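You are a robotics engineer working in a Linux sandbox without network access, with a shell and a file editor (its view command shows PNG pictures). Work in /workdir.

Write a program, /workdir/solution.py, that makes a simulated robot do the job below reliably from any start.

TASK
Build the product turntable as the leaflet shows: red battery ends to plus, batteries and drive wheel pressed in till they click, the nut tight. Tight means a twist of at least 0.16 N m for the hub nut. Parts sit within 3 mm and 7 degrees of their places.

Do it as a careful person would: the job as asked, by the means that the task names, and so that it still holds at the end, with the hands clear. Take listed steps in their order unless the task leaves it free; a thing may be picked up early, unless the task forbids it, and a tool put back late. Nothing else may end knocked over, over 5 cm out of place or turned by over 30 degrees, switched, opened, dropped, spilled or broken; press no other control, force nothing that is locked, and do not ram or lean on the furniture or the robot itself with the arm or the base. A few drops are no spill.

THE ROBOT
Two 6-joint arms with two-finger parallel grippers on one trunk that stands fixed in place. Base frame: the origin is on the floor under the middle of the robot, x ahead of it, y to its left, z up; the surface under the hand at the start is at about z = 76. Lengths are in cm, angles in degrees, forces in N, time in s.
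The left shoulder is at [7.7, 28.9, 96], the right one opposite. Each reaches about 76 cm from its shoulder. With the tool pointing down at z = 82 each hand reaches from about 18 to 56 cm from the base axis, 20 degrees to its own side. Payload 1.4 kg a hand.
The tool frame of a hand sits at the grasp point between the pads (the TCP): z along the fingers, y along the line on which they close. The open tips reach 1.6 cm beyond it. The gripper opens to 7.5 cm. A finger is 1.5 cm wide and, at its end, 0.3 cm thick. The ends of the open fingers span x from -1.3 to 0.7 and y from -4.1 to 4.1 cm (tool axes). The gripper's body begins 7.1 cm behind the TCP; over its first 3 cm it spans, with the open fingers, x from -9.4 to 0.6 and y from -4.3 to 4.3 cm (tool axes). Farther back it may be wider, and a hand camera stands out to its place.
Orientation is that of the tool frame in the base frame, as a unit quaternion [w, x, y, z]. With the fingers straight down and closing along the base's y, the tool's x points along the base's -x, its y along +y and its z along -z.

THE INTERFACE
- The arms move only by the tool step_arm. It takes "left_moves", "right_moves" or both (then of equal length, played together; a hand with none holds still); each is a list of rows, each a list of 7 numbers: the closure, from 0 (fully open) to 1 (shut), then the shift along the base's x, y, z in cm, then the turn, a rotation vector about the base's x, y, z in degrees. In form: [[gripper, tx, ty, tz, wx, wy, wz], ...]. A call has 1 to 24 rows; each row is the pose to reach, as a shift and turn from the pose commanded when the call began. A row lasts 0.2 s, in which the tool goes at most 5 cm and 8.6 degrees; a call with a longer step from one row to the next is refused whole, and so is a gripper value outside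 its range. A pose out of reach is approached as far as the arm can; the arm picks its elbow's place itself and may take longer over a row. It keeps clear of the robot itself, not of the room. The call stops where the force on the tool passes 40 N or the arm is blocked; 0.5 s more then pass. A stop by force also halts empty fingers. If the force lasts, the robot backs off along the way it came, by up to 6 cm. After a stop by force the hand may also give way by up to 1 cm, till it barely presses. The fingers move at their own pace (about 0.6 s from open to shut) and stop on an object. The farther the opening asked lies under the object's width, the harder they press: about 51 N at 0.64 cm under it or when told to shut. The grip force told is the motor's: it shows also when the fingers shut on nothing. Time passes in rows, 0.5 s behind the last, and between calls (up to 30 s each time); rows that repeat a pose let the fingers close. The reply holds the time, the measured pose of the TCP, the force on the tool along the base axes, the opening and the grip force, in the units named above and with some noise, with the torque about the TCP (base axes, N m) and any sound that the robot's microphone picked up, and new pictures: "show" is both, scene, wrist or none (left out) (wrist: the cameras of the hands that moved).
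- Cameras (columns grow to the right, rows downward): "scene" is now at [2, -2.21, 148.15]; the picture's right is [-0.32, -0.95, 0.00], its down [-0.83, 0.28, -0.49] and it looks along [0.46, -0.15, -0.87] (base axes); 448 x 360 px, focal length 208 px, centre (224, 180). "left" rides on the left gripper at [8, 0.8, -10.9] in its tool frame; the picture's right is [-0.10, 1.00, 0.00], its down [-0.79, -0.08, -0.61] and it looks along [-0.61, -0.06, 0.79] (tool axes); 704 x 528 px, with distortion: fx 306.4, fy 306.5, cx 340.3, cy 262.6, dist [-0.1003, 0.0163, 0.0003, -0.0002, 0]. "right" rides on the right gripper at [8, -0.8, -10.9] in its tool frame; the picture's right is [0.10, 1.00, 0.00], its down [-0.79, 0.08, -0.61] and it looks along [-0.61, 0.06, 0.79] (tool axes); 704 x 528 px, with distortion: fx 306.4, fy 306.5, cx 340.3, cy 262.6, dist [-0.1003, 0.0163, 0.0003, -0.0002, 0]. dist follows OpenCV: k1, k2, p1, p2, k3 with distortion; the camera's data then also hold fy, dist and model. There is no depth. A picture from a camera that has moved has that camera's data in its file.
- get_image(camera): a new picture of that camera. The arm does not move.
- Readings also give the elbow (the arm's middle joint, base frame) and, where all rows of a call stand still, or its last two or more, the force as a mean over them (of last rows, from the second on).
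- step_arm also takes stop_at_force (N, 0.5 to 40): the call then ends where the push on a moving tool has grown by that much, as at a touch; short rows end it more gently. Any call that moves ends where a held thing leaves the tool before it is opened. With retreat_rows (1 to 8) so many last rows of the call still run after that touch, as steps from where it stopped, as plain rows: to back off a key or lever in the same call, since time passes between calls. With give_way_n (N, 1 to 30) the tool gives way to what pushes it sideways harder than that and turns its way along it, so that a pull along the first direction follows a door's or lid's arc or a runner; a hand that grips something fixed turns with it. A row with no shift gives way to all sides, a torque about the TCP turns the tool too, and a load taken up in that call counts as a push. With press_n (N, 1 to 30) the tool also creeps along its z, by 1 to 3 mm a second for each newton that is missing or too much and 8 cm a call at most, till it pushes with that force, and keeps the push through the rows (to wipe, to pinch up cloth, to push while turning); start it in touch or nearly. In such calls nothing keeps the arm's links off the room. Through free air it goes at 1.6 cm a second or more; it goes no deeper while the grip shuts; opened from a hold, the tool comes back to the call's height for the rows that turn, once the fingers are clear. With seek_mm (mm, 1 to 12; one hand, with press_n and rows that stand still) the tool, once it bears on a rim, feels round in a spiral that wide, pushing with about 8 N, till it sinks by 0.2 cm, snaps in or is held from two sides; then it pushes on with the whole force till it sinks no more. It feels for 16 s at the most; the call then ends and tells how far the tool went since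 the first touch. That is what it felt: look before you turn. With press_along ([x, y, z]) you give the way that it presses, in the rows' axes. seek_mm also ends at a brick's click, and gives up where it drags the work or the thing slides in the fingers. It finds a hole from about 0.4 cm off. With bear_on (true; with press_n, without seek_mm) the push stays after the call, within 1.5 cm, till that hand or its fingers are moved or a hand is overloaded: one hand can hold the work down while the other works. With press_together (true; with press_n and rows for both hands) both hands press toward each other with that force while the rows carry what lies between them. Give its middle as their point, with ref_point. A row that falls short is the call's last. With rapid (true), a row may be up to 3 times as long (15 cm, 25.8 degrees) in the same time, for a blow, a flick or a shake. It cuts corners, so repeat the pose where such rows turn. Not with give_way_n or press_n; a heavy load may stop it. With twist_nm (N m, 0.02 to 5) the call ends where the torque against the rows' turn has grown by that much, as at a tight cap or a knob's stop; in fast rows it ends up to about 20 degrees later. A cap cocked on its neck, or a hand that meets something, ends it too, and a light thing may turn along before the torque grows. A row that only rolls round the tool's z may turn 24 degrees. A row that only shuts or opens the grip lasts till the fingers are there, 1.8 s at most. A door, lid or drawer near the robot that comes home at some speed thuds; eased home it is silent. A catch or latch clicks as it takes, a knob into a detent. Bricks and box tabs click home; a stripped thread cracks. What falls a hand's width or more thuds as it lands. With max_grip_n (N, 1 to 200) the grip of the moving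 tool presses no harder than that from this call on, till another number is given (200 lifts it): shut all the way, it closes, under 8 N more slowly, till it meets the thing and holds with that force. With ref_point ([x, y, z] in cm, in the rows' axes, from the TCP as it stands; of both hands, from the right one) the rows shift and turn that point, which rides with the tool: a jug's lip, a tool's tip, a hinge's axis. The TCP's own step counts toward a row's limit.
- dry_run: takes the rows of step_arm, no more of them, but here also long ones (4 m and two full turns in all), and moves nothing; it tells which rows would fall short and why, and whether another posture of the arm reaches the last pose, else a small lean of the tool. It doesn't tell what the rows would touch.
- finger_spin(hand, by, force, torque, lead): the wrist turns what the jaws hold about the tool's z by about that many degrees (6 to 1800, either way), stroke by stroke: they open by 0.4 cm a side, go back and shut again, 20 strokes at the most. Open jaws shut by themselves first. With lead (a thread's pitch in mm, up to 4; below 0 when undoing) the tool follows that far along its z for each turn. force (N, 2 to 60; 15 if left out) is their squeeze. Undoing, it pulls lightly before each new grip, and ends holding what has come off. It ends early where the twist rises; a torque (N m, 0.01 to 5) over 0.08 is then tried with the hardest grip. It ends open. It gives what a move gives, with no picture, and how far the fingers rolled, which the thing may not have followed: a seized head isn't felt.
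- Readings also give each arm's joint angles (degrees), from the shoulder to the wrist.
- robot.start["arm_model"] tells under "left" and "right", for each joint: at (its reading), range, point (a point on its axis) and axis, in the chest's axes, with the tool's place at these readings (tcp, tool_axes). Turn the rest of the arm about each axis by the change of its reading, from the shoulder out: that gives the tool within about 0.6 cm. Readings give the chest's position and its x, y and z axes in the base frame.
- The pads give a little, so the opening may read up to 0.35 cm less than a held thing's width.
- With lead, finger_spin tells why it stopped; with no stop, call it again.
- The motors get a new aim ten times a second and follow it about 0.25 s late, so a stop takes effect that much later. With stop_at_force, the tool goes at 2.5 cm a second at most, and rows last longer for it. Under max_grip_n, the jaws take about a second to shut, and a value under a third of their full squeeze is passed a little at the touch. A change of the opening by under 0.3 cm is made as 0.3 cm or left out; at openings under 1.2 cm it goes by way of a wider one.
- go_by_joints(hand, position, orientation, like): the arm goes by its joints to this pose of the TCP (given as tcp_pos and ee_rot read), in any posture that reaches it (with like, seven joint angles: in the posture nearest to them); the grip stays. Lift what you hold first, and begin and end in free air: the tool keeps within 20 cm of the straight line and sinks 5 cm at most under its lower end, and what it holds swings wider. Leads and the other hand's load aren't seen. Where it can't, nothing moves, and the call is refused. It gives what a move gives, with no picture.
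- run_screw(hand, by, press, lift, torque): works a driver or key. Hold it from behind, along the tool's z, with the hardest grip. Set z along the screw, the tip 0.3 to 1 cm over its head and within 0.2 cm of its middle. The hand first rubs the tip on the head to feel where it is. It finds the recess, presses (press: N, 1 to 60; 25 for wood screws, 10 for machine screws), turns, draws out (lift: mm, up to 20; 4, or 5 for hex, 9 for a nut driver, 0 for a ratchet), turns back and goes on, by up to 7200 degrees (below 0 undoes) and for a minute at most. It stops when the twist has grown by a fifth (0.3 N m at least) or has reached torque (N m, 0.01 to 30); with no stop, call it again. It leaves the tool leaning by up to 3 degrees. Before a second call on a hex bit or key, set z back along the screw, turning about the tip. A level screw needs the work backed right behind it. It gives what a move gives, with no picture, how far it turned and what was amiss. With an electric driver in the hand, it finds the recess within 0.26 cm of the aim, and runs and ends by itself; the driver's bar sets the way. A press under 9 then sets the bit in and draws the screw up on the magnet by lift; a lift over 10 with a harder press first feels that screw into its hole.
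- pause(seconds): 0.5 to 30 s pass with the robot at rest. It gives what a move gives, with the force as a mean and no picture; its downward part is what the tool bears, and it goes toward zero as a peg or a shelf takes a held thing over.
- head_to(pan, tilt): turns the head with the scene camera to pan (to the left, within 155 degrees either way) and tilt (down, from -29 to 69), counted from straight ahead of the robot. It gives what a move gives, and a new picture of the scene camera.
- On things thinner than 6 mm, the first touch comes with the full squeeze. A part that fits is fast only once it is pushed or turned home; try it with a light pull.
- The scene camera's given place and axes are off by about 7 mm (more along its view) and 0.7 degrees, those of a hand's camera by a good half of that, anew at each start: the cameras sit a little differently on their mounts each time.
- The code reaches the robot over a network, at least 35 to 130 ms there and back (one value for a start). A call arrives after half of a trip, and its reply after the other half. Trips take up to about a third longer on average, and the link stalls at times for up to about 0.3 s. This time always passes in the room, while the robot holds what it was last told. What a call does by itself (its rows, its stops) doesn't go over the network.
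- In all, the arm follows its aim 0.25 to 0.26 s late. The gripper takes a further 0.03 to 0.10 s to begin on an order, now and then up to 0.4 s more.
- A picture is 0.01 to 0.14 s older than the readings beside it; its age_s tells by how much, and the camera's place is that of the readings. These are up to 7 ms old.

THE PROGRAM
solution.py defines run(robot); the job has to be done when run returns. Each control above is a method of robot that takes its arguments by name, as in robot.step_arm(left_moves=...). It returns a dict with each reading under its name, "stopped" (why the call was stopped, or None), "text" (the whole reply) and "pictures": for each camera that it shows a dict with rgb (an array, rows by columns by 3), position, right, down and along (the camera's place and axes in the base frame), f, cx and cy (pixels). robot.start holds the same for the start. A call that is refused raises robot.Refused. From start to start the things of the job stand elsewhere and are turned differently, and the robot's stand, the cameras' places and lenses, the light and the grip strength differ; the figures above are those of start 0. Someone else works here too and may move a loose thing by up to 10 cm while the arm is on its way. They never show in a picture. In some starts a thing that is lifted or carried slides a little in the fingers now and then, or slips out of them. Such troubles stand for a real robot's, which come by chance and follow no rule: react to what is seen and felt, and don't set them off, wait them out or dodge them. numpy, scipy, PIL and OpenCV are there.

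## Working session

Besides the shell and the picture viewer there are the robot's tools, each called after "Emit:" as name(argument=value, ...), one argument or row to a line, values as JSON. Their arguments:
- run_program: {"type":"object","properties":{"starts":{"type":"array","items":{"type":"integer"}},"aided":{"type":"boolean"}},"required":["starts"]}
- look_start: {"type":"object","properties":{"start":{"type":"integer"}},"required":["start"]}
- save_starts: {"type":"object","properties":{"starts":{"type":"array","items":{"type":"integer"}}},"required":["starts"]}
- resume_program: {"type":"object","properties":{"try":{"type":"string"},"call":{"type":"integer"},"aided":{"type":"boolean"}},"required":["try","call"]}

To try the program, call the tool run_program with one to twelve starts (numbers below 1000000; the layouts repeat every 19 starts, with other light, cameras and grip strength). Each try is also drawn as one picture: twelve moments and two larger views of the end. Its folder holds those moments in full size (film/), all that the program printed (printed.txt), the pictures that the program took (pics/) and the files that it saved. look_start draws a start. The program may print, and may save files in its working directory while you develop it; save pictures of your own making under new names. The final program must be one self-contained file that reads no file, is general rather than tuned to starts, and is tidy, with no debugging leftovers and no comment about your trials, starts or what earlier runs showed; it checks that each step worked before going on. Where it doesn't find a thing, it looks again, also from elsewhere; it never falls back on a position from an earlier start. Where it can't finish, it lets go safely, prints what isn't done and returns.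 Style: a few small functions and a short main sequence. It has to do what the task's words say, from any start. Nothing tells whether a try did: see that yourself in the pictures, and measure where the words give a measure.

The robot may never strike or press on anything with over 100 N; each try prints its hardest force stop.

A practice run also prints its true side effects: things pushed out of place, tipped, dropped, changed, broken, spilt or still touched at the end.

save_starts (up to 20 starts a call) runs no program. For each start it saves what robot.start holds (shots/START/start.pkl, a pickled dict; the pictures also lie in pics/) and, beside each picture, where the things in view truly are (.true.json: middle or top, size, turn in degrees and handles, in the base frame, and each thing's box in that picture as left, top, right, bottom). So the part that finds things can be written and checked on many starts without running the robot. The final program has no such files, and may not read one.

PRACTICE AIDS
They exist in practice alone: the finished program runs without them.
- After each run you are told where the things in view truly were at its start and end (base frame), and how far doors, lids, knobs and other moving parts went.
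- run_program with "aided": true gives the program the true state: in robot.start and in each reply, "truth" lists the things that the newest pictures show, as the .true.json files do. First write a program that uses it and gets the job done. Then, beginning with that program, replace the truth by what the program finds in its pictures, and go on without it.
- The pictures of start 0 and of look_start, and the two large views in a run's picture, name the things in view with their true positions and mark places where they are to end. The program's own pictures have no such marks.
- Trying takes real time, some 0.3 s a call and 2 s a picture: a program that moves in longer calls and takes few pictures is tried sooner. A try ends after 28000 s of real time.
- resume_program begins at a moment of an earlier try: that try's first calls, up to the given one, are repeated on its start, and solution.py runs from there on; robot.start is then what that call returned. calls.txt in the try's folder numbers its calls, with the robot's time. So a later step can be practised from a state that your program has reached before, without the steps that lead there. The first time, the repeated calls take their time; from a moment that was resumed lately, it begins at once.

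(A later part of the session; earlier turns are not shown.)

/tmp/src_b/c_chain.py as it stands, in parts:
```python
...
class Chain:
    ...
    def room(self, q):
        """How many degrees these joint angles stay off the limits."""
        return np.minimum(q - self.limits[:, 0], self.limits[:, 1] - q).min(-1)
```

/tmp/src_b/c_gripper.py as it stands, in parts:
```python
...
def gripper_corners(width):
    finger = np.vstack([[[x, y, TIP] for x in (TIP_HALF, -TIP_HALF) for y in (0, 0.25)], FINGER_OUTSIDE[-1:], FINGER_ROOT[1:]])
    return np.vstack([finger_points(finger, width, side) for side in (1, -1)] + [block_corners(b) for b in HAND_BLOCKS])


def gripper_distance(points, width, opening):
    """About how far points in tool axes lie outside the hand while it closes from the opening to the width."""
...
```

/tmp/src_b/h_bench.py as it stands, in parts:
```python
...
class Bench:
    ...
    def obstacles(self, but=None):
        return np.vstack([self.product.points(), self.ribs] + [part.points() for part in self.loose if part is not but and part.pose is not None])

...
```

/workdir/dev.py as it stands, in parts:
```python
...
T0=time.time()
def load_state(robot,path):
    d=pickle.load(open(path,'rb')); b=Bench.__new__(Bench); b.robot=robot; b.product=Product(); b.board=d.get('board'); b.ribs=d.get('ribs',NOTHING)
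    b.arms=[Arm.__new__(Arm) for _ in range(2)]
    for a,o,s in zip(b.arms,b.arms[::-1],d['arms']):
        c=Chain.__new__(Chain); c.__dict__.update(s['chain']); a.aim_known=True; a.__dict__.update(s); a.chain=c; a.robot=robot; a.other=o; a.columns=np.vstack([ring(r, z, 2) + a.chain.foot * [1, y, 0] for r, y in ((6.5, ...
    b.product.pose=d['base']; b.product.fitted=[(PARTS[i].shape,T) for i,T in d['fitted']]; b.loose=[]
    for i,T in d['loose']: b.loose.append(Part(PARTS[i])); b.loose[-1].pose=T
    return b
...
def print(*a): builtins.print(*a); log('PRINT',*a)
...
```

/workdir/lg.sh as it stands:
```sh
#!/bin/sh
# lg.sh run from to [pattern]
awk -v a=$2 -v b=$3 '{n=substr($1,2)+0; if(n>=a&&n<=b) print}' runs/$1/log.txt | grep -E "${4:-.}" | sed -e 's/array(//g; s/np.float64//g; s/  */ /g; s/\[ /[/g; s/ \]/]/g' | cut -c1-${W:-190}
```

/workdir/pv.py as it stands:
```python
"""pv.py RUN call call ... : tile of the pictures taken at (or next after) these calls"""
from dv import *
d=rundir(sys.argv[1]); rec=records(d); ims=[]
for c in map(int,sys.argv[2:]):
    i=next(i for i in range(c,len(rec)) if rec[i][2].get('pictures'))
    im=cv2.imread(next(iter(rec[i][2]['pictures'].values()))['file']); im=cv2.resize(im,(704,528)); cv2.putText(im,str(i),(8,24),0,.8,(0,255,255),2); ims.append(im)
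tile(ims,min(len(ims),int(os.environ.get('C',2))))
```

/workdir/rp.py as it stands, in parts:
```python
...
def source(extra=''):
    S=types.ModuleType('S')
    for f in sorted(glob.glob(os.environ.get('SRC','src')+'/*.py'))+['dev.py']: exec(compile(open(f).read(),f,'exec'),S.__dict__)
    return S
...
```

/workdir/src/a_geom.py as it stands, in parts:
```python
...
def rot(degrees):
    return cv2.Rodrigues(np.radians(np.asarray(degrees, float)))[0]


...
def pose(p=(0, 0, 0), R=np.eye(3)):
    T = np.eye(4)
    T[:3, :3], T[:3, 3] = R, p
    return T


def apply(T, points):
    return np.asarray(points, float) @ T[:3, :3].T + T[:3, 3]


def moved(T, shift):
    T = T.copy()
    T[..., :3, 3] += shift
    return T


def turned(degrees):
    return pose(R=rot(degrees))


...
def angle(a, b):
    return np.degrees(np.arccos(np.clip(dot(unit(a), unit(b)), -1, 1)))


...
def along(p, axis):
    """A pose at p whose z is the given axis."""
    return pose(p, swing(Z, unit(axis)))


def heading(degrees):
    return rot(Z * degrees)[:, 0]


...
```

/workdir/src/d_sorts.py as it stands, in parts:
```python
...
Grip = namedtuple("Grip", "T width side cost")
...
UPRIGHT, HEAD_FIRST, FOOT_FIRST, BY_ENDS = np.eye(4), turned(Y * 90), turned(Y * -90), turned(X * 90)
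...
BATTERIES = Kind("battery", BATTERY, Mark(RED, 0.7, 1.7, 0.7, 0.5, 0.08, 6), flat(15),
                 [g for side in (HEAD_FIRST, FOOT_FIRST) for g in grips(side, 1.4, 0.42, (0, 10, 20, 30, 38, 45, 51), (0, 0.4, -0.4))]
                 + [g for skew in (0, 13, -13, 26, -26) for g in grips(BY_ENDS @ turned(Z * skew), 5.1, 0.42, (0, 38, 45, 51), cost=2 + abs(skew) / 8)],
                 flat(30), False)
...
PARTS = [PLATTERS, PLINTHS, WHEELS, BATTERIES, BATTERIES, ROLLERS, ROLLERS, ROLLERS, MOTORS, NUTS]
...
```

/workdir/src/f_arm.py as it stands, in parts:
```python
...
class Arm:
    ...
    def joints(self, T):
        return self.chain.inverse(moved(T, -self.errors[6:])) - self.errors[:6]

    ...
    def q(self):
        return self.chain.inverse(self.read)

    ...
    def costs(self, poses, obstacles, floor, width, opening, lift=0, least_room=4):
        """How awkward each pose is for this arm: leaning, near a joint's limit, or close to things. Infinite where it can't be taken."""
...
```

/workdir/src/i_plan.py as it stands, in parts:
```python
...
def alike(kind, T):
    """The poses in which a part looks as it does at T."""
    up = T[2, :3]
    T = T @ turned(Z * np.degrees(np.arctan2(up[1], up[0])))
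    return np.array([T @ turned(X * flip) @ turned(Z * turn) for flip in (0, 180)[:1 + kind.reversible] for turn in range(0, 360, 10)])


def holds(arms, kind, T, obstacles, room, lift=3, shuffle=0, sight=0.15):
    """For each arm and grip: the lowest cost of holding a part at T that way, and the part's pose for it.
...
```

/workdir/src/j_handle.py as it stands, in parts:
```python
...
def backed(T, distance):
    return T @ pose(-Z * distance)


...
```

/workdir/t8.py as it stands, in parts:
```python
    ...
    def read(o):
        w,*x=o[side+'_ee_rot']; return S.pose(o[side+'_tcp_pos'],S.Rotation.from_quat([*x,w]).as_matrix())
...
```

```bash
cd /workdir && for r in $(ls runs | tail -3); do echo $r; W=150 ./lg.sh $r 0 999 "plan|PRINT|peck|press"; done
```

```text
049_start162
[5] plan battery to 0 left grip 26 take 1.7 end 9.0 total 10.7 direct 10.7 [55.99 4.41 78.7] [0.06 -1. 0.]
[32] peck 0 battery aim [-0. -0.] at [-0.05 0.04 0.44] chance 0.95 err [0.03 -0.01 0.05] ray [-0.3 0.07 -0.95] [([-1.26, 2.67, 2.4]), 3)]
[32] skipped press
[44] peck 1 battery aim [-0.02 -0.01] at [-0.04 0.02 0.39] chance 0.96 err [0.04 -0.01 0.06] ray [-0.3 0.07 -0.95] [([-1.26, 2.77, 2.4]), 3)]
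[44] skipped press
[59] press 8 [-4.6 1.8 9.2] [-0.01 -0.08 0.02] [-0.37 0.14 0.25 -0.35 -0.6 -0.24] snap
[71] plan battery to 23 left grip 85 take 8.5 end 2.7 total 22.7 direct 29.6 [45.36 -8.55 77.5] [0.5 -0.87 0.]
[79] PRINT Trying again: the battery isn't held as it should be.
[103] PRINT Trying again: no arm can take the battery to its place.
[109] PRINT Trying again: no arm can take the battery to its place.
[115] PRINT Trying again: no arm can take the battery to its place.
[121] PRINT Trying again: no arm can take the battery to its place.
[127] PRINT Trying again: no arm can take the battery to its place.
[133] PRINT Trying again: no arm can take the battery to its place.
[139] PRINT Trying again: no arm can take the battery to its place.
[145] PRINT Trying again: no arm can take the battery to its place.
[151] PRINT Trying again: no arm can take the battery to its place.
[157] PRINT Trying again: no arm can take the battery to its place.
[163] PRINT Trying again: no arm can take the battery to its place.
[169] PRINT Trying again: no arm can take the battery to its place.
[175] PRINT Trying again: no arm can take the battery to its place.
[177] PRINT Stopped the battery could not be fitted
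050_start154
[6] plan battery to 0 left grip 48 take 1.7 end 7.3 total 8.9 direct 8.9 [42.92 -3.27 78.56] [-0.01 -1. 0.]
[30] peck 0 battery aim [0.01 -0.01] at [-0.12 0.01 0.22] chance 0.98 err [0.04 -0. 0.07] ray [0.87 -0.12 -0.47] [([-1.1, 2.8, 2.]), 7)]
[38] plan battery to 5 left grip 12 take 0.4 end 0.6 total 10.4 direct 11.0 [32.2 -16.04 77.5] [-0.5 0.87 0.]
[61] plan battery to 0 right grip 15 take 0.1 end 3.2 total 3.3 direct 3.3 [37.4 -3.4 78.49] [-0.01 -1. 0.]
[85] peck 0 battery aim [-0. 0.] at [-0.06 0.04 0.4] chance 0.96 err [0.06 -0.01 0.07] ray [-0.67 0.09 -0.74] [([-1.2, -2.6, 2.3]), 14), ([-1.2, 2.7, 
[85] skipped press
[96] peck 1 battery aim [-0.03 0.01] at [-0.06 0.05 0.42] chance 0.97 err [0.07 -0.01 0.07] ray [-0.67 0.09 -0.74] [([-1.2, -2.6, 2.3]), 14), ([-1.2, 
[96] skipped press
[117] plan motor to 0 right grip 4 take 0.1 end 1.5 total 1.6 direct 1.6 [40.16 -10.43 78.41] [0. -0. 1.]
[137] peck 0 motor aim [0.01 -0.] at [-0. -0.01 0.13] chance 0.92 err [0. 0. -0.03] ray [-0.05 0.35 -0.94] [([6. , -0. , 2.4]), 0)]
[146] plan drive wheel to 0 left grip 5 take 0.1 end 0.1 total 0.2 direct 0.2 [39.9 -10.63 80.51] [0.01 -0. 1.]
[171] peck 0 drive wheel aim [-0.01 0.01] at [-0.08 0.07 0.17] chance 0.92 err [0.02 -0.02 -0.] ray [0.11 -0.41 -0.91] [([5.9, 0.1, 3.8]), 1)]
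[171] skipped press
[184] peck 1 drive wheel aim [0. 0.01] at [0.02 0.06 0.18] chance 0.94 err [0.01 -0.02 -0.02] ray [0.11 -0.41 -0.91] [([6. , -0. , 3.8]), 1)]
[184] skipped press
[198] press 8 [-1.7 -0.3 10.2] [0.04 0.04 0.] [-0.3 -0.09 -0.05 -0.07 -0.35 0.22] 
[199] press 12 [-0.1 -1.3 13.1] [0.07 0. -0.04] [-0.34 -0.08 0.06 0.3 -0.52 0.38] snap
051_start158
[5] plan battery to 0 right grip 60 take 3.1 end 6.9 total 10.0 direct 10.0 [47.7 0.45 78.65] [0.1 -0.99 0.]
[31] peck 0 battery aim [-0.01 -0.] at [-0.02 -0.01 0.38] chance 0.95 err [-0.01 0.01 0.08] ray [0.41 -0.11 -0.9] [([-1.18, 2.61, 2.3]), 23)]
[31] skipped press
[43] peck 1 battery aim [0.01 0.] at [-0.02 -0.02 0.4] chance 0.96 err [-0.01 0.01 0.08] ray [0.41 -0.11 -0.9] [([-1.18, 2.61, 2.3]), 23)]
[43] skipped press
[54] press 8 [0.2 0.3 9.7] [-0.07 0.12 -0.01] [-0.31 0.11 0.25 -0.09 -0.38 0.35] snap
[63] plan battery to 5 right grip 57 take 0.0 end 0.0 total 10.0 direct 16.6 [50.33 -13.82 77.5] [-0.5 0.87 0.]
[87] plan battery to 0 right grip 23 take 0.3 end 3.7 total 4.0 direct 4.0 [42.08 0.01 78.79] [0.1 -0.99 -0.]
[113] peck 0 battery aim [-0.01 -0.01] at [-0.16 0.05 0.23] chance 0.97 err [0.11 -0.02 0.19] ray [-0.43 0.11 -0.9] [([-1.24, -2.7 , 2.4]), 17), ([-1.
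[113] skipped press
[127] peck 1 battery aim [-0.07 0.01] at [-0.15 0.05 0.21] chance 0.97 err [0.14 -0.03 0.23] ray [-0.43 0.11 -0.9] [([-1.24, -2.7 , 2.3]), 17), ([-1.2
[127] skipped press
[139] press 8 [2.1 2. 8.6] [0.05 0.07 0.] [-0.17 0.23 -0.01 -0.32 -0.19 -0.09] snap
```

```bash
cd /workdir && W=170 ./lg.sh 049_start162 66 104 | grep -v readings; W=170 ./lg.sh 048_start162 362 395 | grep -v readings;  C=3 python3 pv.py 049_start162 73 75 80; grep -H "plan battery" runs/0{36_start86,37_start105,39_start124,46_start143}/log.txt | cut -c6-150 | grep -v "to 0 left grip 2[16]"
```

```text
[67] inspect battery []
[69] inspect battery [([67.73, 4.29, 77.84]), [0.87, 0.48, -0.03]), 0.82)]
[71] inspect battery []
[71] fused [67.99 4.27 78.14] [0.88 0.48 -0.03] 0.75 [([66.6, 4.0, 77.5], 31.0, 0)]
[71] plan battery to 23 left grip 85 take 8.5 end 2.7 total 22.7 direct 29.6 [45.36 -8.55 77.5] [0.5 -0.87 0.]
[73] see_part 0.51 [0.32 0.15 -0.23] 1.6
[74] settled 1 [-0.07 0.1 -0.01]
[75] see_part 0.47 [-0.24 -0.19 0.08] 1.3
[77] settled 2 [0.06 0.11 0.09]
[78] settled 0 [-0.08 -0.06 0.17]
[78] at part [-0.12 -0.1 -0.11 0.09 -0.16 0.16] [-4.1 2.4 1.3]
[79] width 0.0 5.1
[79] PRINT Trying again: the battery isn't held as it should be.
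[85] base 0.77 [-0.16 0.07 0.03 -0.5 0.61 0.18]
[87] inspect battery []
[89] inspect battery []
[91] inspect battery []
[91] fused False False 0 []
[97] found battery 2.39 [73.48 1.49 77.38] [0.67 0.74 -0.05]
[99] inspect battery [([73.94, 1.54, 77.26]), [0.58, 0.82, -0.]), 0.7)]
[101] inspect battery []
[103] inspect battery [([74. , 1.46, 77.21]), [0.44, 0.89, 0.09]), 0.7)]
[103] fused [74.06 1.34 77.18] [0.59 0.8 0.01] 0.83 [([72.2, 1.1, 76.7], 52.0, 50)]
[103] PRINT Trying again: no arm can take the battery to its place.
[364] found battery 3.19 [68.53 4.21 77.51] [0.86 0.52 0.]
[366] inspect battery [([68.76, 3.79, 77.67]), [0.84, 0.54, 0.02]), 0.77)]
[368] inspect battery [([67.42, 3.85, 78.11]), [0.85, 0.52, 0.]), (0.29))]
[368] fused [68.56 4.01 77.8] [0.86 0.51 -0.] 0.82 [([66.6, 4.0, 77.5], 31.0, 0)]
[368] plan battery to 23 left grip 85 take 17.0 end 2.7 total 31.0 direct inf [45.36 -8.55 77.5] [0.5 -0.87 0.]
[370] see_part 0.59 [0.05 0.03 0.05] 0.5
[371] settled 1 [0.06 0.05 0.11]
[372] see_part 0.5 [-0.08 -0.28 -0.] 0.3
[374] settled 2 [-0.05 -0.06 -0.06]
[375] settled 0 [0.02 0.1 0.15]
[375] at part [-0.08 0.09 -0.14 -0.28 -0.12 0.15] [-7.3 3.2 1.]
[376] width 4.88 5.1
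[378] hold 0.67 [0.03 -0.07 -0.05 0.3 -0. 0.] [0.27 -0.05 1.93]
[381] sink 1.0 [-0.21 0.21 0.94] [-2.4 4.2 0.1]
[382] sink 0.5 [-0.14 0.11 0.42] [0.4 0.2 0.5]
[383] sink 0.0 [-0.01 -0.05 0.29] [-0.6 -0.3 -0.3]
[384] sink -0.5 [0.08 -0.06 0.2] [-3. 3.1 4.]
[385] sink -1.0 [0.06 -0.12 0.14] [-1.7 0.7 6.2]
[392] inspect battery [([44.5 , -8.37, 77.58]), [0.49, -0.87, 0.]), 0.88), ([44.24, -7.88, 77.55]), [0.5 , -0.87, -0.01]), (0.39))]
[394] inspect battery [([44.55, -8.28, 77.52]), [0.48, -0.87, 0.05]), 0.96), ([44.35, -7.86, 77.43]), [0.5 , -0.87, -0.02]), 0.67)]
[394] fused [44.53 -8.34 77.58] [0.48 -0.88 0.05] 0.89 [([43.4, -8.8, 77.5], -60.0, 90)]
[394] plan battery to 0 right grip 17 take 0.3 end 4.9 total 5.1 direct 5.1 [49.96 3.96 78.79] [0.15 -0.99 0.]
036_start86/log.txt:[81] plan battery to 1 left grip 85 take 13.0 end 3.2 total 29.6 direct 31.9 [46.64 -9.73 77.5 ] [1. 0. 0.]
036_start86/log.txt:[106] plan battery to 0 left grip 51 take 1.8 end 4.7 total 6.4 direct 6.4 [50.7   3.94 78.81] [ 0.06 -1.    0.01]
037_start105/log.txt:[216] plan battery to 0 left grip 103 take 4.0 end 17.3 total 21.3 direct 21.3 [55.9   5.04 78.73] [ 0.11 -0.99  0.01]
037_start105/log.txt:[236] plan battery to 0 left grip 105 take 3.5 end 14.5 total 17.9 direct 17.9 [56.01  5.16 78.81] [ 0.12 -0.99  0.  ]
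037_start105/log.txt:[256] plan battery to 0 left grip 47 take 4.2 end 17.2 total 21.4 direct 21.4 [55.99  5.13 78.81] [ 0.12 -0.99  0.  ]
037_start105/log.txt:[296] plan battery to 3 left grip 85 take 11.6 end 4.0 total 28.2 direct inf [46.72 -9.5  77.5 ] [0.5  0.87 0.  ]
037_start105/log.txt:[320] plan battery to 0 left grip 54 take 2.1 end 3.4 total 5.5 direct 5.5 [50.52  4.02 78.79] [ 0.11 -0.99  0.  ]
039_start124/log.txt:[75] plan battery to 3 left grip 85 take 14.9 end 4.0 total 31.3 direct inf [46.49 -9.72 77.5 ] [0.5  0.87 0.  ]
039_start124/log.txt:[100] plan battery to 0 left grip 59 take 2.0 end 3.8 total 5.8 direct 5.8 [50.52  3.86 78.82] [ 0.06 -1.    0.01]
046_start143/log.txt:[72] plan battery to 1 left grip 85 take 17.8 end 3.2 total 34.3 direct inf [46.77 -9.66 77.5 ] [1. 0. 0.]
046_start143/log.txt:[96] plan battery to 0 left grip 51 take 1.5 end 4.6 total 6.1 direct 6.1 [50.83  4.02 78.69] [ 0.06 -1.    0.01]
```

View /workdir/v/a.png

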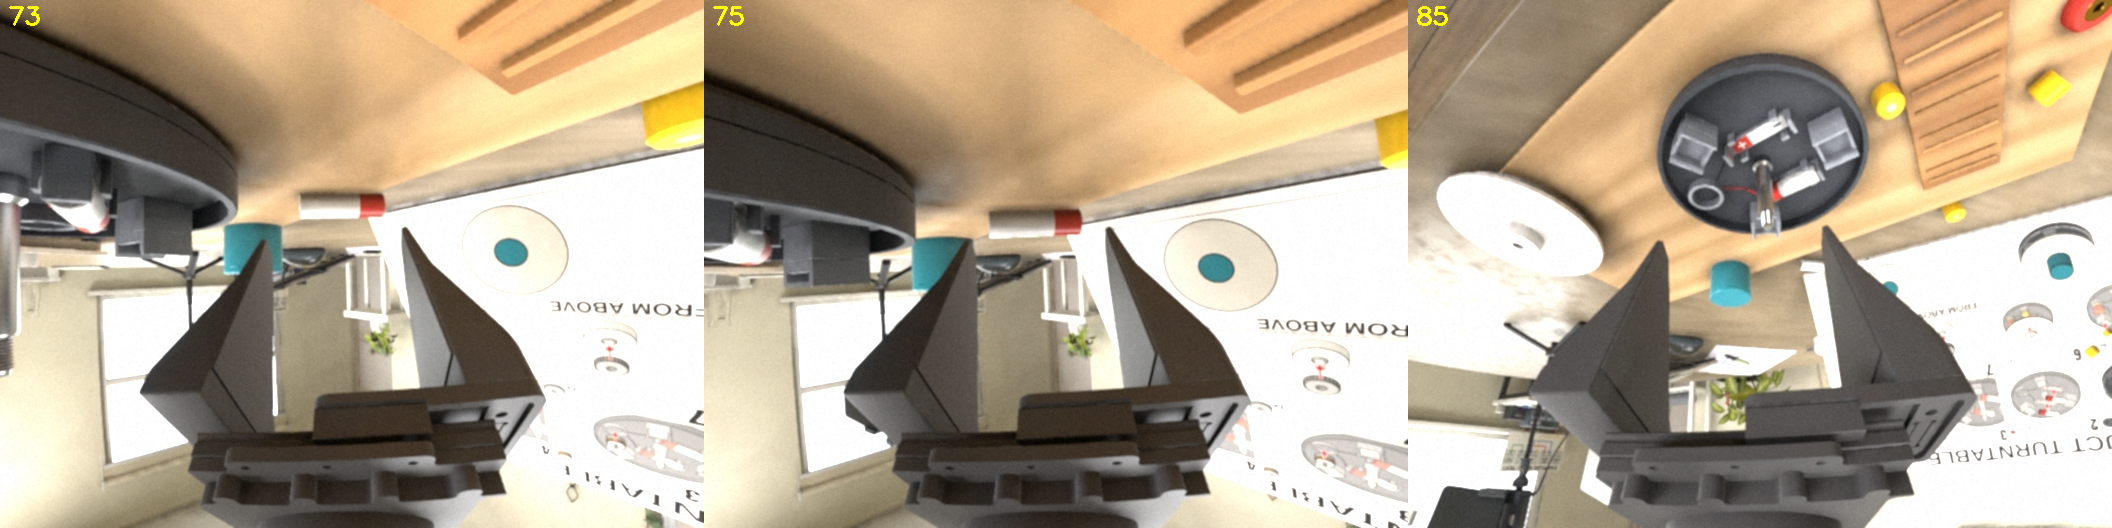

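```bash
cd /workdir; grep -l "max(0.3, TIP_HALF" old/*/*.py old/*.py 2>/dev/null; ls old; cat > t64.py <<'E'
from dv import *
S=source()
for k in S.PARTS[:4]+S.PARTS[5:6]+S.PARTS[8:]:
    print(k.name)
    print('  '+' '.join('%d:%.2f,%.2f'%(i,*S.inv(g.T)[[0,2],3]) for i,g in enumerate(k.grips) if k.name!='battery' or (i<39 and i%3==0) or 78<=i<92))
E
python3 t64.py
```

```text
old/src_034/d_sorts.py
old/src_036/d_sorts.py
old/src_037/d_sorts.py
old/src_037b/d_sorts.py
old/src_039/d_sorts.py
old/src_046/d_sorts.py
old/src_a/d_sorts.py
old/src_ctx7/d_sorts.py
src_034
src_036
src_037
src_037b
src_039
src_046
src_a
src_ctx7
platter
  0:0.64,2.22 1:0.53,2.22 2:0.35,2.23 3:0.17,2.18 4:-0.00,2.10 5:-0.17,2.18 6:-0.35,2.23 7:-0.53,2.22 8:-0.64,2.22
plinth
  0:0.18,1.89 1:0.18,1.83 2:0.18,1.77 3:0.19,1.71 4:0.22,1.64 5:0.25,1.57 6:0.19,1.53 7:0.09,1.46 8:-0.00,1.35 9:-0.09,1.46 10:-0.19,1.53 11:-0.25,1.57 12:-0.22,1.64 13:-0.19,1.71 14:-0.18,1.77 15:-0.18,1.83 16:-0.18,1.89 17:0.03,1.63 18:0.09,1.48 19:0.12,1.34 20:0.00,1.15 21:-0.12,1.34 22:-0.09,1.48 23:-0.03,1.63 24:0.03,1.63 25:0.09,1.48 26:0.12,1.34 27:-0.00,1.15 28:-0.12,1.34 29:-0.09,1.48 30:-0.03,1.63
drive wheel
  0:0.35,1.75 1:0.31,1.72 2:0.20,1.70 3:0.10,1.64 4:-0.00,1.55 5:-0.10,1.64 6:-0.20,1.70 7:-0.31,1.72 8:-0.35,1.75
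battery
  0:0.24,1.82 3:0.25,1.77 6:0.27,1.70 9:0.29,1.64 12:0.22,1.60 15:0.10,1.54 18:-0.00,1.43 21:-0.10,1.54 24:-0.22,1.60 27:-0.29,1.64 30:-0.27,1.70 33:-0.25,1.77 36:-0.24,1.82 78:0.24,1.82 79:0.25,1.77 80:0.27,1.70 81:-0.00,1.43 82:-0.27,1.70 83:-0.25,1.77 84:-0.24,1.82 85:0.24,1.82 86:0.25,1.77 87:0.27,1.70 88:0.00,1.43 89:-0.27,1.70 90:-0.25,1.77 91:-0.24,1.82
roller
  0:0.43,1.89 1:0.28,1.85 2:-0.00,1.70 3:-0.28,1.85 4:-0.43,1.89 5:0.22,1.80 6:0.23,1.73 7:0.26,1.65 8:0.25,1.59 9:0.12,1.53 10:-0.00,1.40 11:-0.12,1.53 12:-0.25,1.59 13:-0.26,1.65 14:-0.23,1.73 15:-0.22,1.80 16:0.20,1.57 17:0.21,1.49 18:0.10,1.43 19:-0.00,1.30 20:-0.10,1.43 21:-0.21,1.49 22:-0.20,1.57
motor
  0:0.60,2.14 1:0.49,2.13 2:0.24,2.11 3:-0.00,2.00 4:-0.24,2.11 5:-0.49,2.13 6:-0.60,2.14 7:0.28,1.69 8:0.27,1.63 9:0.13,1.58 10:-0.00,1.45 11:-0.13,1.58 12:-0.27,1.63 13:-0.28,1.69 14:0.17,1.53 15:0.19,1.45 16:0.09,1.38 17:-0.00,1.25 18:-0.09,1.38 19:-0.19,1.45 20:-0.17,1.53 21:0.17,1.53 22:0.19,1.45 23:0.09,1.38 24:0.00,1.25 25:-0.09,1.38 26:-0.19,1.45 27:-0.17,1.53
hub nut
  0:0.15,1.70 1:0.18,1.62 2:0.21,1.54 3:0.21,1.49 4:0.13,1.46 5:0.06,1.39 6:-0.00,1.30 7:-0.06,1.39 8:-0.13,1.46 9:-0.21,1.49 10:-0.21,1.54 11:-0.18,1.62 12:-0.15,1.70 13:0.15,1.73 14:0.18,1.60 15:0.17,1.48 16:-0.00,1.30 17:-0.17,1.48 18:-0.18,1.60 19:-0.15,1.73
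```

```bash
cd /workdir && for r in 036_start86:70:90 037_start105:285:305 039_start124:66:84 046_start143:62:80; do IFS=: read a b c <<< "$r"; echo $a; W=170 ./lg.sh $a $b $c "inspect|fused|see_part|at part|width|hold"; done; C=3 python3 pv.py 049_start162 67 69 71
```

```text
036_start86
[77] inspect battery [([67.62, 3.52, 77.81]), [0.85, 0.52, 0.01]), (0.29))]
[79] inspect battery []
[81] inspect battery [([68.38, 4.38, 77.84]), [0.87, 0.49, -0.02]), 0.9)]
[81] fused [68.38 4.18 77.86] [0.87 0.5 -0.01] 0.88 [([66.6, 4.0, 77.5], 31.0, 0)]
[83] see_part 0.53 [0.25 -0.01 -0.13] 1.0
[85] see_part 0.56 [-0.09 -0.28 0.02] 0.4
[88] at part [-0.07 -0.08 -0.16 -0.09 -0.1 0.04] [-8.8 3. 1.8]
[89] width 4.85 5.1
037_start105
[292] inspect battery [([69.08, 4.01, 77.8]), [0.85, 0.53, 0.01]), 0.88)]
[294] inspect battery []
[296] inspect battery []
[296] fused [69.07 4.21 77.87] [0.86 0.52 -0.] 0.89 [([66.6, 4.0, 77.5], 31.0, 0)]
[298] see_part 0.6 [-0.16 0.08 -0.13] 0.2
[300] see_part 0.58 [-0.16 -0.18 0.07] 0.4
[302] at part [-0.09 -0.02 -0.09 0.16 0.07 0.2] [-11.8 4.2 1.7]
[303] width 4.9 5.1
[305] hold 0.6 [0.02 -0.03 -0. 0.04 -0.02 -0.] [0.29 -0.01 1.9]
039_start124
[71] inspect battery [([68.57, 3.73, 77.59]), [0.84, 0.55, 0.03]), 0.83)]
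[73] inspect battery []
[75] inspect battery []
[75] fused [68.38 4.24 77.81] [0.87 0.5 -0.01] 0.84 [([66.6, 4.0, 77.5], 31.0, 0)]
[77] see_part 0.59 [0.15 -0.1 -0.07] 1.3
[79] see_part 0.58 [-0.04 -0.3 0.06] 0.5
[82] at part [-0.07 -0.1 -0.05 0.34 -0.27 0.15] [-5.8 2.2 0.8]
[83] width 4.9 5.1
046_start143
[68] inspect battery []
[70] inspect battery []
[72] inspect battery [([68.82, 4.47, 77.62]), [0.86, 0.51, -0.01]), 0.92)]
[72] fused [68.88 4.32 77.81] [0.86 0.51 0.] 0.84 [([66.6, 4.0, 77.5], 31.0, 0)]
[74] see_part 0.53 [0.04 -0.21 -0.12] 0.9
[76] see_part 0.48 [-0.05 -0.27 0.08] 0.4
[78] at part [-0.06 0.01 -0.11 0.14 -0.1 0.04] [-11.5 4.2 1.9]
[79] width 4.88 5.1
```

View /workdir/v/a.png

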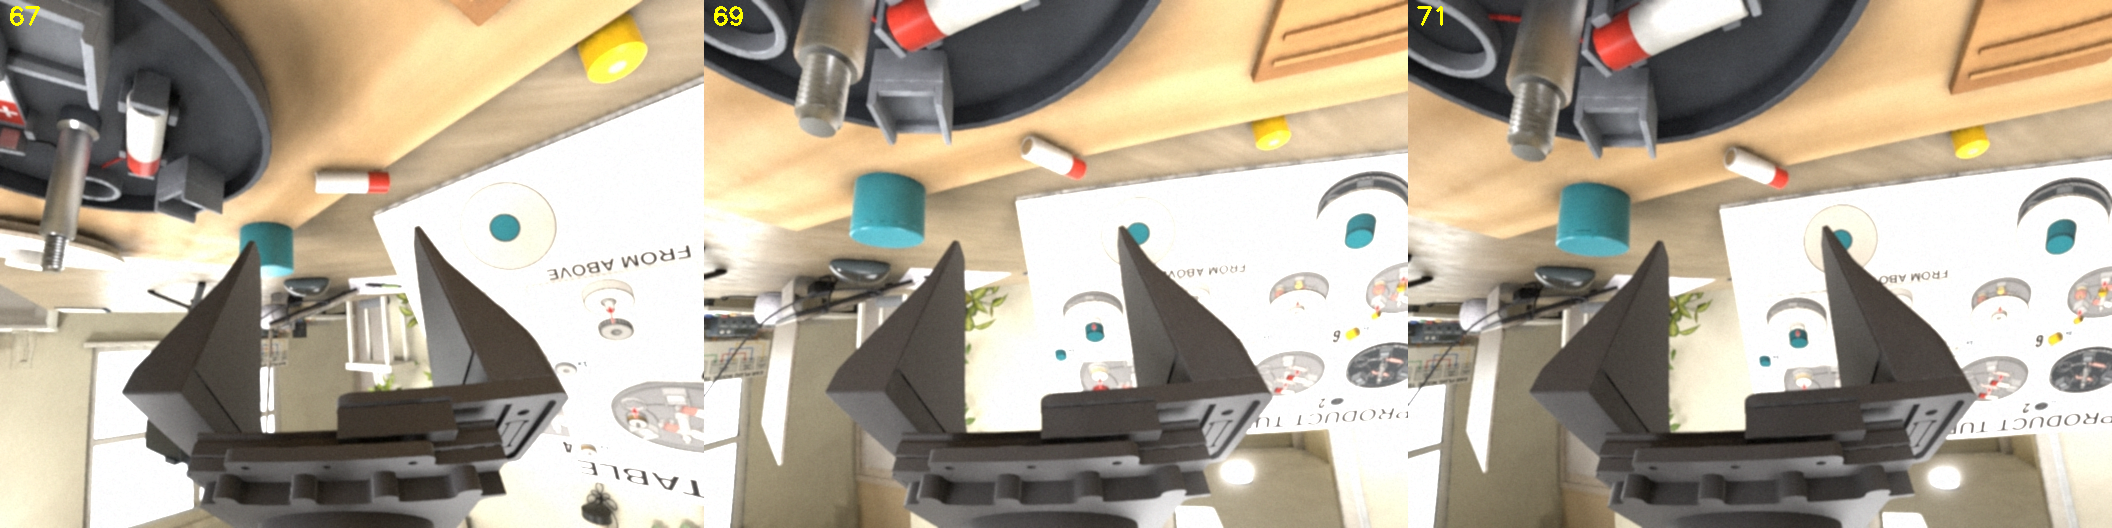

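```bash
cd /workdir && cat > t65.py <<'E'
from dv import *
S=source(); Z=S.Z; X=S.X
def grips(side,width,depth,leans,least,cost):
    found=[]
    for lean in sorted({s*l for l in leans for s in (1,-1)}):
        R,sign=S.rot(S.Y*lean)@S.DOWN,-1 if lean>0 else 1
        corner=X*sign*-max(least,S.TIP_HALF-abs(lean)/60)-Z*depth
        found.append(S.Grip(side@S.pose(corner-R@[sign*S.TIP_HALF,0,S.TIP],R),width,side,cost))
    return found
for d,p in (('036_start86',[68.5,4,77.8]),('037_start105',[68.8,4.1,77.8]),('039_start124',[68.5,3.9,77.8]),('046_start143',[68.9,3.9,77.8]),('048_start162',[68.55,3.8,77.8])):
    b=S.load_state(None,f'runs/{d}/state_1.pkl'); part=[q for q in b.loose if q.kind is S.BATTERIES][0]; T=S.along(p,[.86,.51,0]); out=[]
    for least in (.3,.1,-1):
        G=[g for skew in (0,13,-13,26,-26) for g in grips(S.BY_ENDS@S.turned(Z*skew),5.1,.42,(0,38,45,51,56),least,2+abs(skew)/8)]
        k=S.BATTERIES._replace(grips=G); h=S.holds(b.arms,k,T,b.obstacles(part),S.ROOM); o=np.argsort(h.costs)[:3]
        P=h.poses[o[0]]@G[o[0]].T; a=b.arms[0]
        out.append(f"{least}: "+' '.join(f'{i}={h.costs[i]:.1f}' for i in o)+f' lean {S.angle(P[:3,2],-Z):.0f} room {np.minimum(a.joints(S.moved(P,Z*3))-a.chain.limits[:,0],a.chain.limits[:,1]-a.joints(S.moved(P,Z*3))).round(0)[1:5]}')
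    print(d,*out,sep='\n   ')
E
python3 t65.py
```

```text
036_start86
   0.3: 10=18.0 0=inf 2=inf lean 51 room [46. 12. 64. 65.]
   0.1: 10=14.5 0=inf 2=inf lean 51 room [45. 11. 63. 66.]
   -1: 10=11.8 0=inf 2=inf lean 51 room [44.  9. 62. 66.]
037_start105
   0.3: 10=14.0 0=inf 2=inf lean 51 room [45.  9. 62. 65.]
   0.1: 10=11.8 0=inf 2=inf lean 51 room [44.  7. 61. 65.]
   -1: 10=15.7 0=inf 2=inf lean 51 room [43.  5. 60. 65.]
039_start124
   0.3: 10=14.7 0=inf 2=inf lean 51 room [46. 12. 64. 66.]
   0.1: 10=11.8 0=inf 2=inf lean 51 room [45. 10. 63. 66.]
   -1: 10=13.6 0=inf 2=inf lean 51 room [44.  8. 62. 66.]
046_start143
   0.3: 10=13.1 0=inf 2=inf lean 51 room [44.  9. 62. 65.]
   0.1: 10=12.7 0=inf 2=inf lean 51 room [43.  7. 61. 65.]
   -1: 10=17.1 0=inf 2=inf lean 51 room [42.  4. 60. 66.]
048_start162
   0.3: 10=14.5 0=inf 2=inf lean 51 room [45. 11. 63. 66.]
   0.1: 10=11.9 0=inf 2=inf lean 51 room [44.  9. 62. 66.]
   -1: 10=15.0 0=inf 2=inf lean 51 room [43.  7. 61. 66.]
```

```bash
cd /workdir && cat >> t65.py <<'E'
print()
b=S.load_state(None,'runs/048_start162/state_1.pkl'); part=[q for q in b.loose if q.kind is S.BATTERIES][0]; T=S.along([68.55,3.9,77.8],[.86,.51,0])
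leans=(30,36,42,47,51,55,59)
for skew in range(-30,31,5):
    G=grips(S.BY_ENDS@S.turned(Z*skew),5.1,.42,leans,0.05,0)[:7][::-1]
    h=S.holds(b.arms,S.BATTERIES._replace(grips=G),T,b.obstacles(part),S.ROOM); print(skew,h.costs.round(1))
for side in (S.HEAD_FIRST,S.FOOT_FIRST):
    G=grips(side,1.4,.42,(0,)+leans,0.3,0); h=S.holds(b.arms,S.BATTERIES._replace(grips=G),T,b.obstacles(part),S.ROOM); print(h.costs.round(1))
E
python3 t65.py | tail -17
```

```text
   -1: 10=15.0 0=inf 2=inf lean 51 room [43.  7. 61. 66.]

-30 [inf inf inf inf inf inf inf inf inf inf inf inf inf inf]
-25 [inf inf inf inf inf inf inf inf inf inf inf inf inf inf]
-20 [inf inf inf inf inf inf inf inf inf inf inf inf inf inf]
-15 [inf inf inf inf inf inf inf inf inf inf inf inf inf inf]
-10 [inf inf inf inf inf inf inf inf inf inf inf inf inf inf]
-5 [inf inf inf inf inf inf inf inf inf inf inf inf inf inf]
0 [inf inf inf inf inf inf inf inf inf inf inf inf inf inf]
5 [inf inf inf inf inf inf inf inf inf inf inf inf inf inf]
10 [inf inf inf inf inf inf inf inf inf inf inf inf inf inf]
15 [ inf  inf 15.5  inf 10.4  inf  6.2  inf  inf  inf  inf  inf  inf  inf]
20 [ inf  inf 15.9  inf 15.8  inf 11.4  inf  inf  inf  inf  inf  inf  inf]
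25 [inf inf inf inf inf inf inf inf inf inf inf inf inf inf]
30 [inf inf inf inf inf inf inf inf inf inf inf inf inf inf]
[inf inf inf inf inf inf inf inf inf inf inf inf inf inf inf inf inf inf inf inf inf inf inf inf inf inf inf inf inf inf]
[inf inf inf inf inf inf inf inf inf inf inf inf inf inf inf inf inf inf inf inf inf inf inf inf inf inf inf inf inf inf]
```

```bash
cd /workdir && python3 - <<'E'
s=open('t65.py').read()
s=s[:s.index("for d,p in")]+'''
leans=(44,46,48,50,52)
for d,p in (('037_start105',[68.8,4.1,77.8]),('046_start143',[68.9,3.9,77.8]),('048_start162',[68.55,3.8,77.6])):
    b=S.load_state(None,f'runs/{d}/state_1.pkl'); part=[q for q in b.loose if q.kind is S.BATTERIES][0]; T=S.along(p,[.86,.51,0]); print(d)
    for skew in (10,13,16,19,22,26):
        G=grips(S.BY_ENDS@S.turned(Z*skew),5.1,.42,leans,0.0,0)[:5][::-1]
        h=S.holds(b.arms[:1],S.BATTERIES._replace(grips=G),T,b.obstacles(part),S.ROOM); print('  ',skew,h.costs.round(1))
'''
open('t66.py','w').write(s)
E
python3 t66.py
```

```text
037_start105
   10 [inf inf inf inf inf]
   13 [ inf  inf  inf  inf 16.1]
   16 [ inf  inf  inf  7.4 14. ]
   19 [ inf  inf  inf  8.7 14.2]
   22 [inf inf inf inf inf]
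   26 [inf inf inf inf inf]
046_start143
   10 [inf inf inf inf inf]
   13 [ inf  inf  inf  inf 17.5]
   16 [ inf  inf  inf  6.6 12.9]
   19 [ inf  inf  inf  9.5 15.5]
   22 [inf inf inf inf inf]
   26 [inf inf inf inf inf]
048_start162
   10 [inf inf inf inf inf]
   13 [inf inf inf inf inf]
   16 [inf inf inf 8.7 inf]
   19 [ inf  inf  inf 14.2  inf]
   22 [inf inf inf inf inf]
   26 [inf inf inf inf inf]
```

```bash
cd /workdir && python3 - <<'E'
s=open('t65.py').read()
s=s[:s.index("for d,p in")]+'''
b=S.load_state(None,'runs/048_start162/state_1.pkl'); part=[q for q in b.loose if q.kind is S.BATTERIES][0]; T=S.along([68.55,3.9,77.7],[.86,.51,0]); a=b.arms[0]
print(a.chain.limits.T, b.product.pose[:3,3],a.errors)
obs=b.obstacles(part); T0=S.alike(S.BATTERIES,T)[0]
for skew in (0,8,16,24,32):
  for lean in (35,40,45,50,55):
    g=grips(S.BY_ENDS@S.turned(Z*skew),5.1,.42,(lean,),0.0,0)[0]; best=None
    for Tp in S.alike(S.BATTERIES,T):
        P=Tp@g.T
        if abs(S.angle(P[:3,2],-Z)-lean)<3 and P[0,2]>0 and (Tp@g.side)[2,2]>.99: best=P
    if best is None: continue
    P=best; q=a.joints(np.array([P,S.moved(P,Z*3),S.backed(P,3)])); room=np.minimum(q-a.chain.limits[:,0],a.chain.limits[:,1]-q)
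    c=S.gripper_corners(6.3); z=S.apply(P,c)[:,2]; d=S.gripper_distance(S.apply(S.inv(P),obs),5.1,6.3)
    print(skew,lean,'elbow room',room[:,2].round(0),'others',room.min(0).round(0),'tips %.2f body %.2f obst %.2f'%(z[c[:,2]>0].min()-77+.25,(z[c[:,2]<0].min()-77.1)*.4,d.min()),obs[d.argmin()].round(1))
'''
open('t67.py','w').write(s)
E
python3 t67.py
```

```text
[[-148.    -88.     27.76  -88.      2.   -118.  ]
 [ 173.    118.    175.     88.    178.    118.  ]] [52.84  3.18 76.86] [-0.02 -0.76  0.32 -3.15  0.96  0.03 -0.03  0.14  0.04]
0 35 elbow room [-14. -14. -14.] others [154.  33. -14.  28.  65.  82.] tips 0.53 body 1.73 obst 2.58 [60.8  6.2 78.9]
0 40 elbow room [-14. -14. -14.] others [155.  32. -14.  33.  61.  83.] tips 0.53 body 1.49 obst 1.94 [63.4 19.  77.4]
0 45 elbow room [-14. -14. -14.] others [156.  31. -14.  38.  58.  84.] tips 0.53 body 0.95 obst 1.04 [57.4 15.4 77.4]
0 50 elbow room [-14. -14.  -1.] others [156.  30. -14.  44.  55.  86.] tips 0.53 body 0.41 obst 0.14 [59.8 16.6 77.4]
0 55 elbow room [-0. -4. 18.] others [157.  35.  -4.  55.  51.  88.] tips 0.53 body -0.14 obst -0.94 [61.  17.8 77.4]
8 35 elbow room [-14. -14. -14.] others [153.  33. -14.  31.  69.  91.] tips 0.53 body 1.73 obst 2.57 [60.8  4.7 78.9]
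8 40 elbow room [-14. -14. -14.] others [154.  32. -14.  36.  66.  91.] tips 0.53 body 1.49 obst 1.97 [61.  17.8 77.4]
8 45 elbow room [-14. -14. -10.] others [155.  31. -14.  42.  64.  92.] tips 0.53 body 0.95 obst 1.02 [61.  17.8 77.4]
8 50 elbow room [ -4. -14.  17.] others [155.  33. -14.  47.  61.  94.] tips 0.53 body 0.41 obst 0.08 [61.  17.8 77.4]
8 55 elbow room [16. 15. 29.] others [156.  43.  15.  69.  58.  95.] tips 0.53 body -0.14 obst -0.86 [57.4 15.4 77.4]
16 35 elbow room [-14. -14. -14.] others [152.  33. -14.  33.  74.  98.] tips 0.53 body 1.73 obst 1.95 [59.8  2.2 80.4]
16 40 elbow room [-14. -14. -14.] others [153.  32. -14.  38.  72.  99.] tips 0.53 body 1.49 obst 1.32 [55.1 11.4 78.9]
16 45 elbow room [-14. -14.   9.] others [153.  31. -14.  44.  70. 100.] tips 0.53 body 0.95 obst 0.85 [55.8 11.2 78.9]
16 50 elbow room [10.  8. 26.] others [154.  42.   8.  62.  68. 101.] tips 0.53 body 0.41 obst 0.26 [58.6 16.6 77.4]
16 55 elbow room [24. 23. 37.] others [155.  47.  23.  76.  66. 102.] tips 0.53 body -0.14 obst -0.82 [57.4 15.4 77.4]
24 35 elbow room [-14. -14. -14.] others [152.  33. -14.  34.  79. 106.] tips 0.53 body 1.73 obst 1.36 [53.1 10.  80.4]
24 40 elbow room [-14. -14. -14.] others [152.  32. -14.  40.  78. 107.] tips 0.53 body 1.49 obst 0.86 [52.9 10.6 80.4]
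24 45 elbow room [-14. -14.  16.] others [152.  31. -14.  46.  76. 107.] tips 0.53 body 0.95 obst -0.02 [54.6 11.1 78.8]
24 50 elbow room [16. 15. 31.] others [153.  44.  15.  67.  75. 108.] tips 0.53 body 0.41 obst -0.74 [54.4 11.5 78.8]
24 55 elbow room [29. 28. 41.] others [153.  49.  28.  80.  74. 109.] tips 0.53 body -0.14 obst -1.02 [55.1 11.4 78.9]
32 35 elbow room [-14. -14. -14.] others [151.  33. -14.  35.  84. 114.] tips 0.53 body 1.73 obst 0.89 [53.4  8.4 80.4]
32 40 elbow room [-14. -14. -14.] others [151.  32. -14.  41.  84. 114.] tips 0.53 body 1.49 obst 0.11 [53.3  8.8 80.4]
32 45 elbow room [ -3. -14.  19.] others [151.  34. -14.  47.  83. 114.] tips 0.53 body 0.95 obst -0.62 [53.2  9.6 80.4]
32 50 elbow room [19. 18. 33.] others [151.  46.  18.  69.  83. 114.] tips 0.53 body 0.41 obst -1.41 [53.1 10.4 80.4]
32 55 elbow room [31. 30. 43.] others [151.  50.  30.  82.  82. 115.] tips 0.53 body -0.14 obst -2.00 [54.4 11.5 78.8]
```

```bash
cd /workdir && python3 - <<'E'
s=open('t65.py').read()
s=s[:s.index("for d,p in")]+'''
def fam(skews,leans,least,c): return [g for k in skews for g in grips(S.BY_ENDS@S.turned(Z*k),5.1,.42,leans,least,c+2+abs(k)/8) if g.T is not None]
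sets={'old':fam((13,26),(45,51),.3,0),'c16/50':fam((16,),(50,),0,0),'c17/50':fam((17,),(50,),0,0),'c16/51':fam((16,),(51,),0,0),'c18/49':fam((18,),(49,),0,0),'s16/50':fam((16,),(50,),.3,0),'s16/51':fam((16,),(51,),.3,0),'s17/49':fam((17,),(49,),.3,0),'c13,18/49,51':fam((13,18),(49,51),0,0)}
rng=np.random.default_rng(0); res={k:[] for k in sets}
for d,p in (('036_start86',[68.5,4,77.8]),('037_start105',[68.8,4.1,77.8]),('039_start124',[68.5,3.9,77.8]),('046_start143',[68.9,3.9,77.8]),('048_start162',[68.55,3.9,77.8])):
    b=S.load_state(None,f'runs/{d}/state_1.pkl'); part=[q for q in b.loose if q.kind is S.BATTERIES][0]
    for _ in range(20):
        T=S.along(p+rng.normal(0,[.25,.2,.12]),S.heading(30.5+rng.normal(0,1.2))+Z*rng.normal(0,.015))
        for k,G in sets.items(): res[k].append(S.holds(b.arms[:1],S.BATTERIES._replace(grips=G),T,b.obstacles(part),S.ROOM).costs.min())
for k,v in res.items(): print(k,np.isfinite(v).mean(),np.median(v).round(1))
print('any',np.isfinite(np.min([res['c16/51'],res['s16/50']],0)).mean(),np.isfinite(np.min(list(res.values()),0)).mean())
'''
open('t68.py','w').write(s)
E
python3 t68.py
```

```text
old 0.87 15.0
c16/50 0.73 11.0
c17/50 0.83 10.4
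c16/51 0.92 13.6
c18/49 0.57 13.3
s16/50 0.94 10.7
s16/51 0.88 14.8
s17/49 0.74 9.5
c13,18/49,51 0.98 10.0
any 0.96 1.0
```

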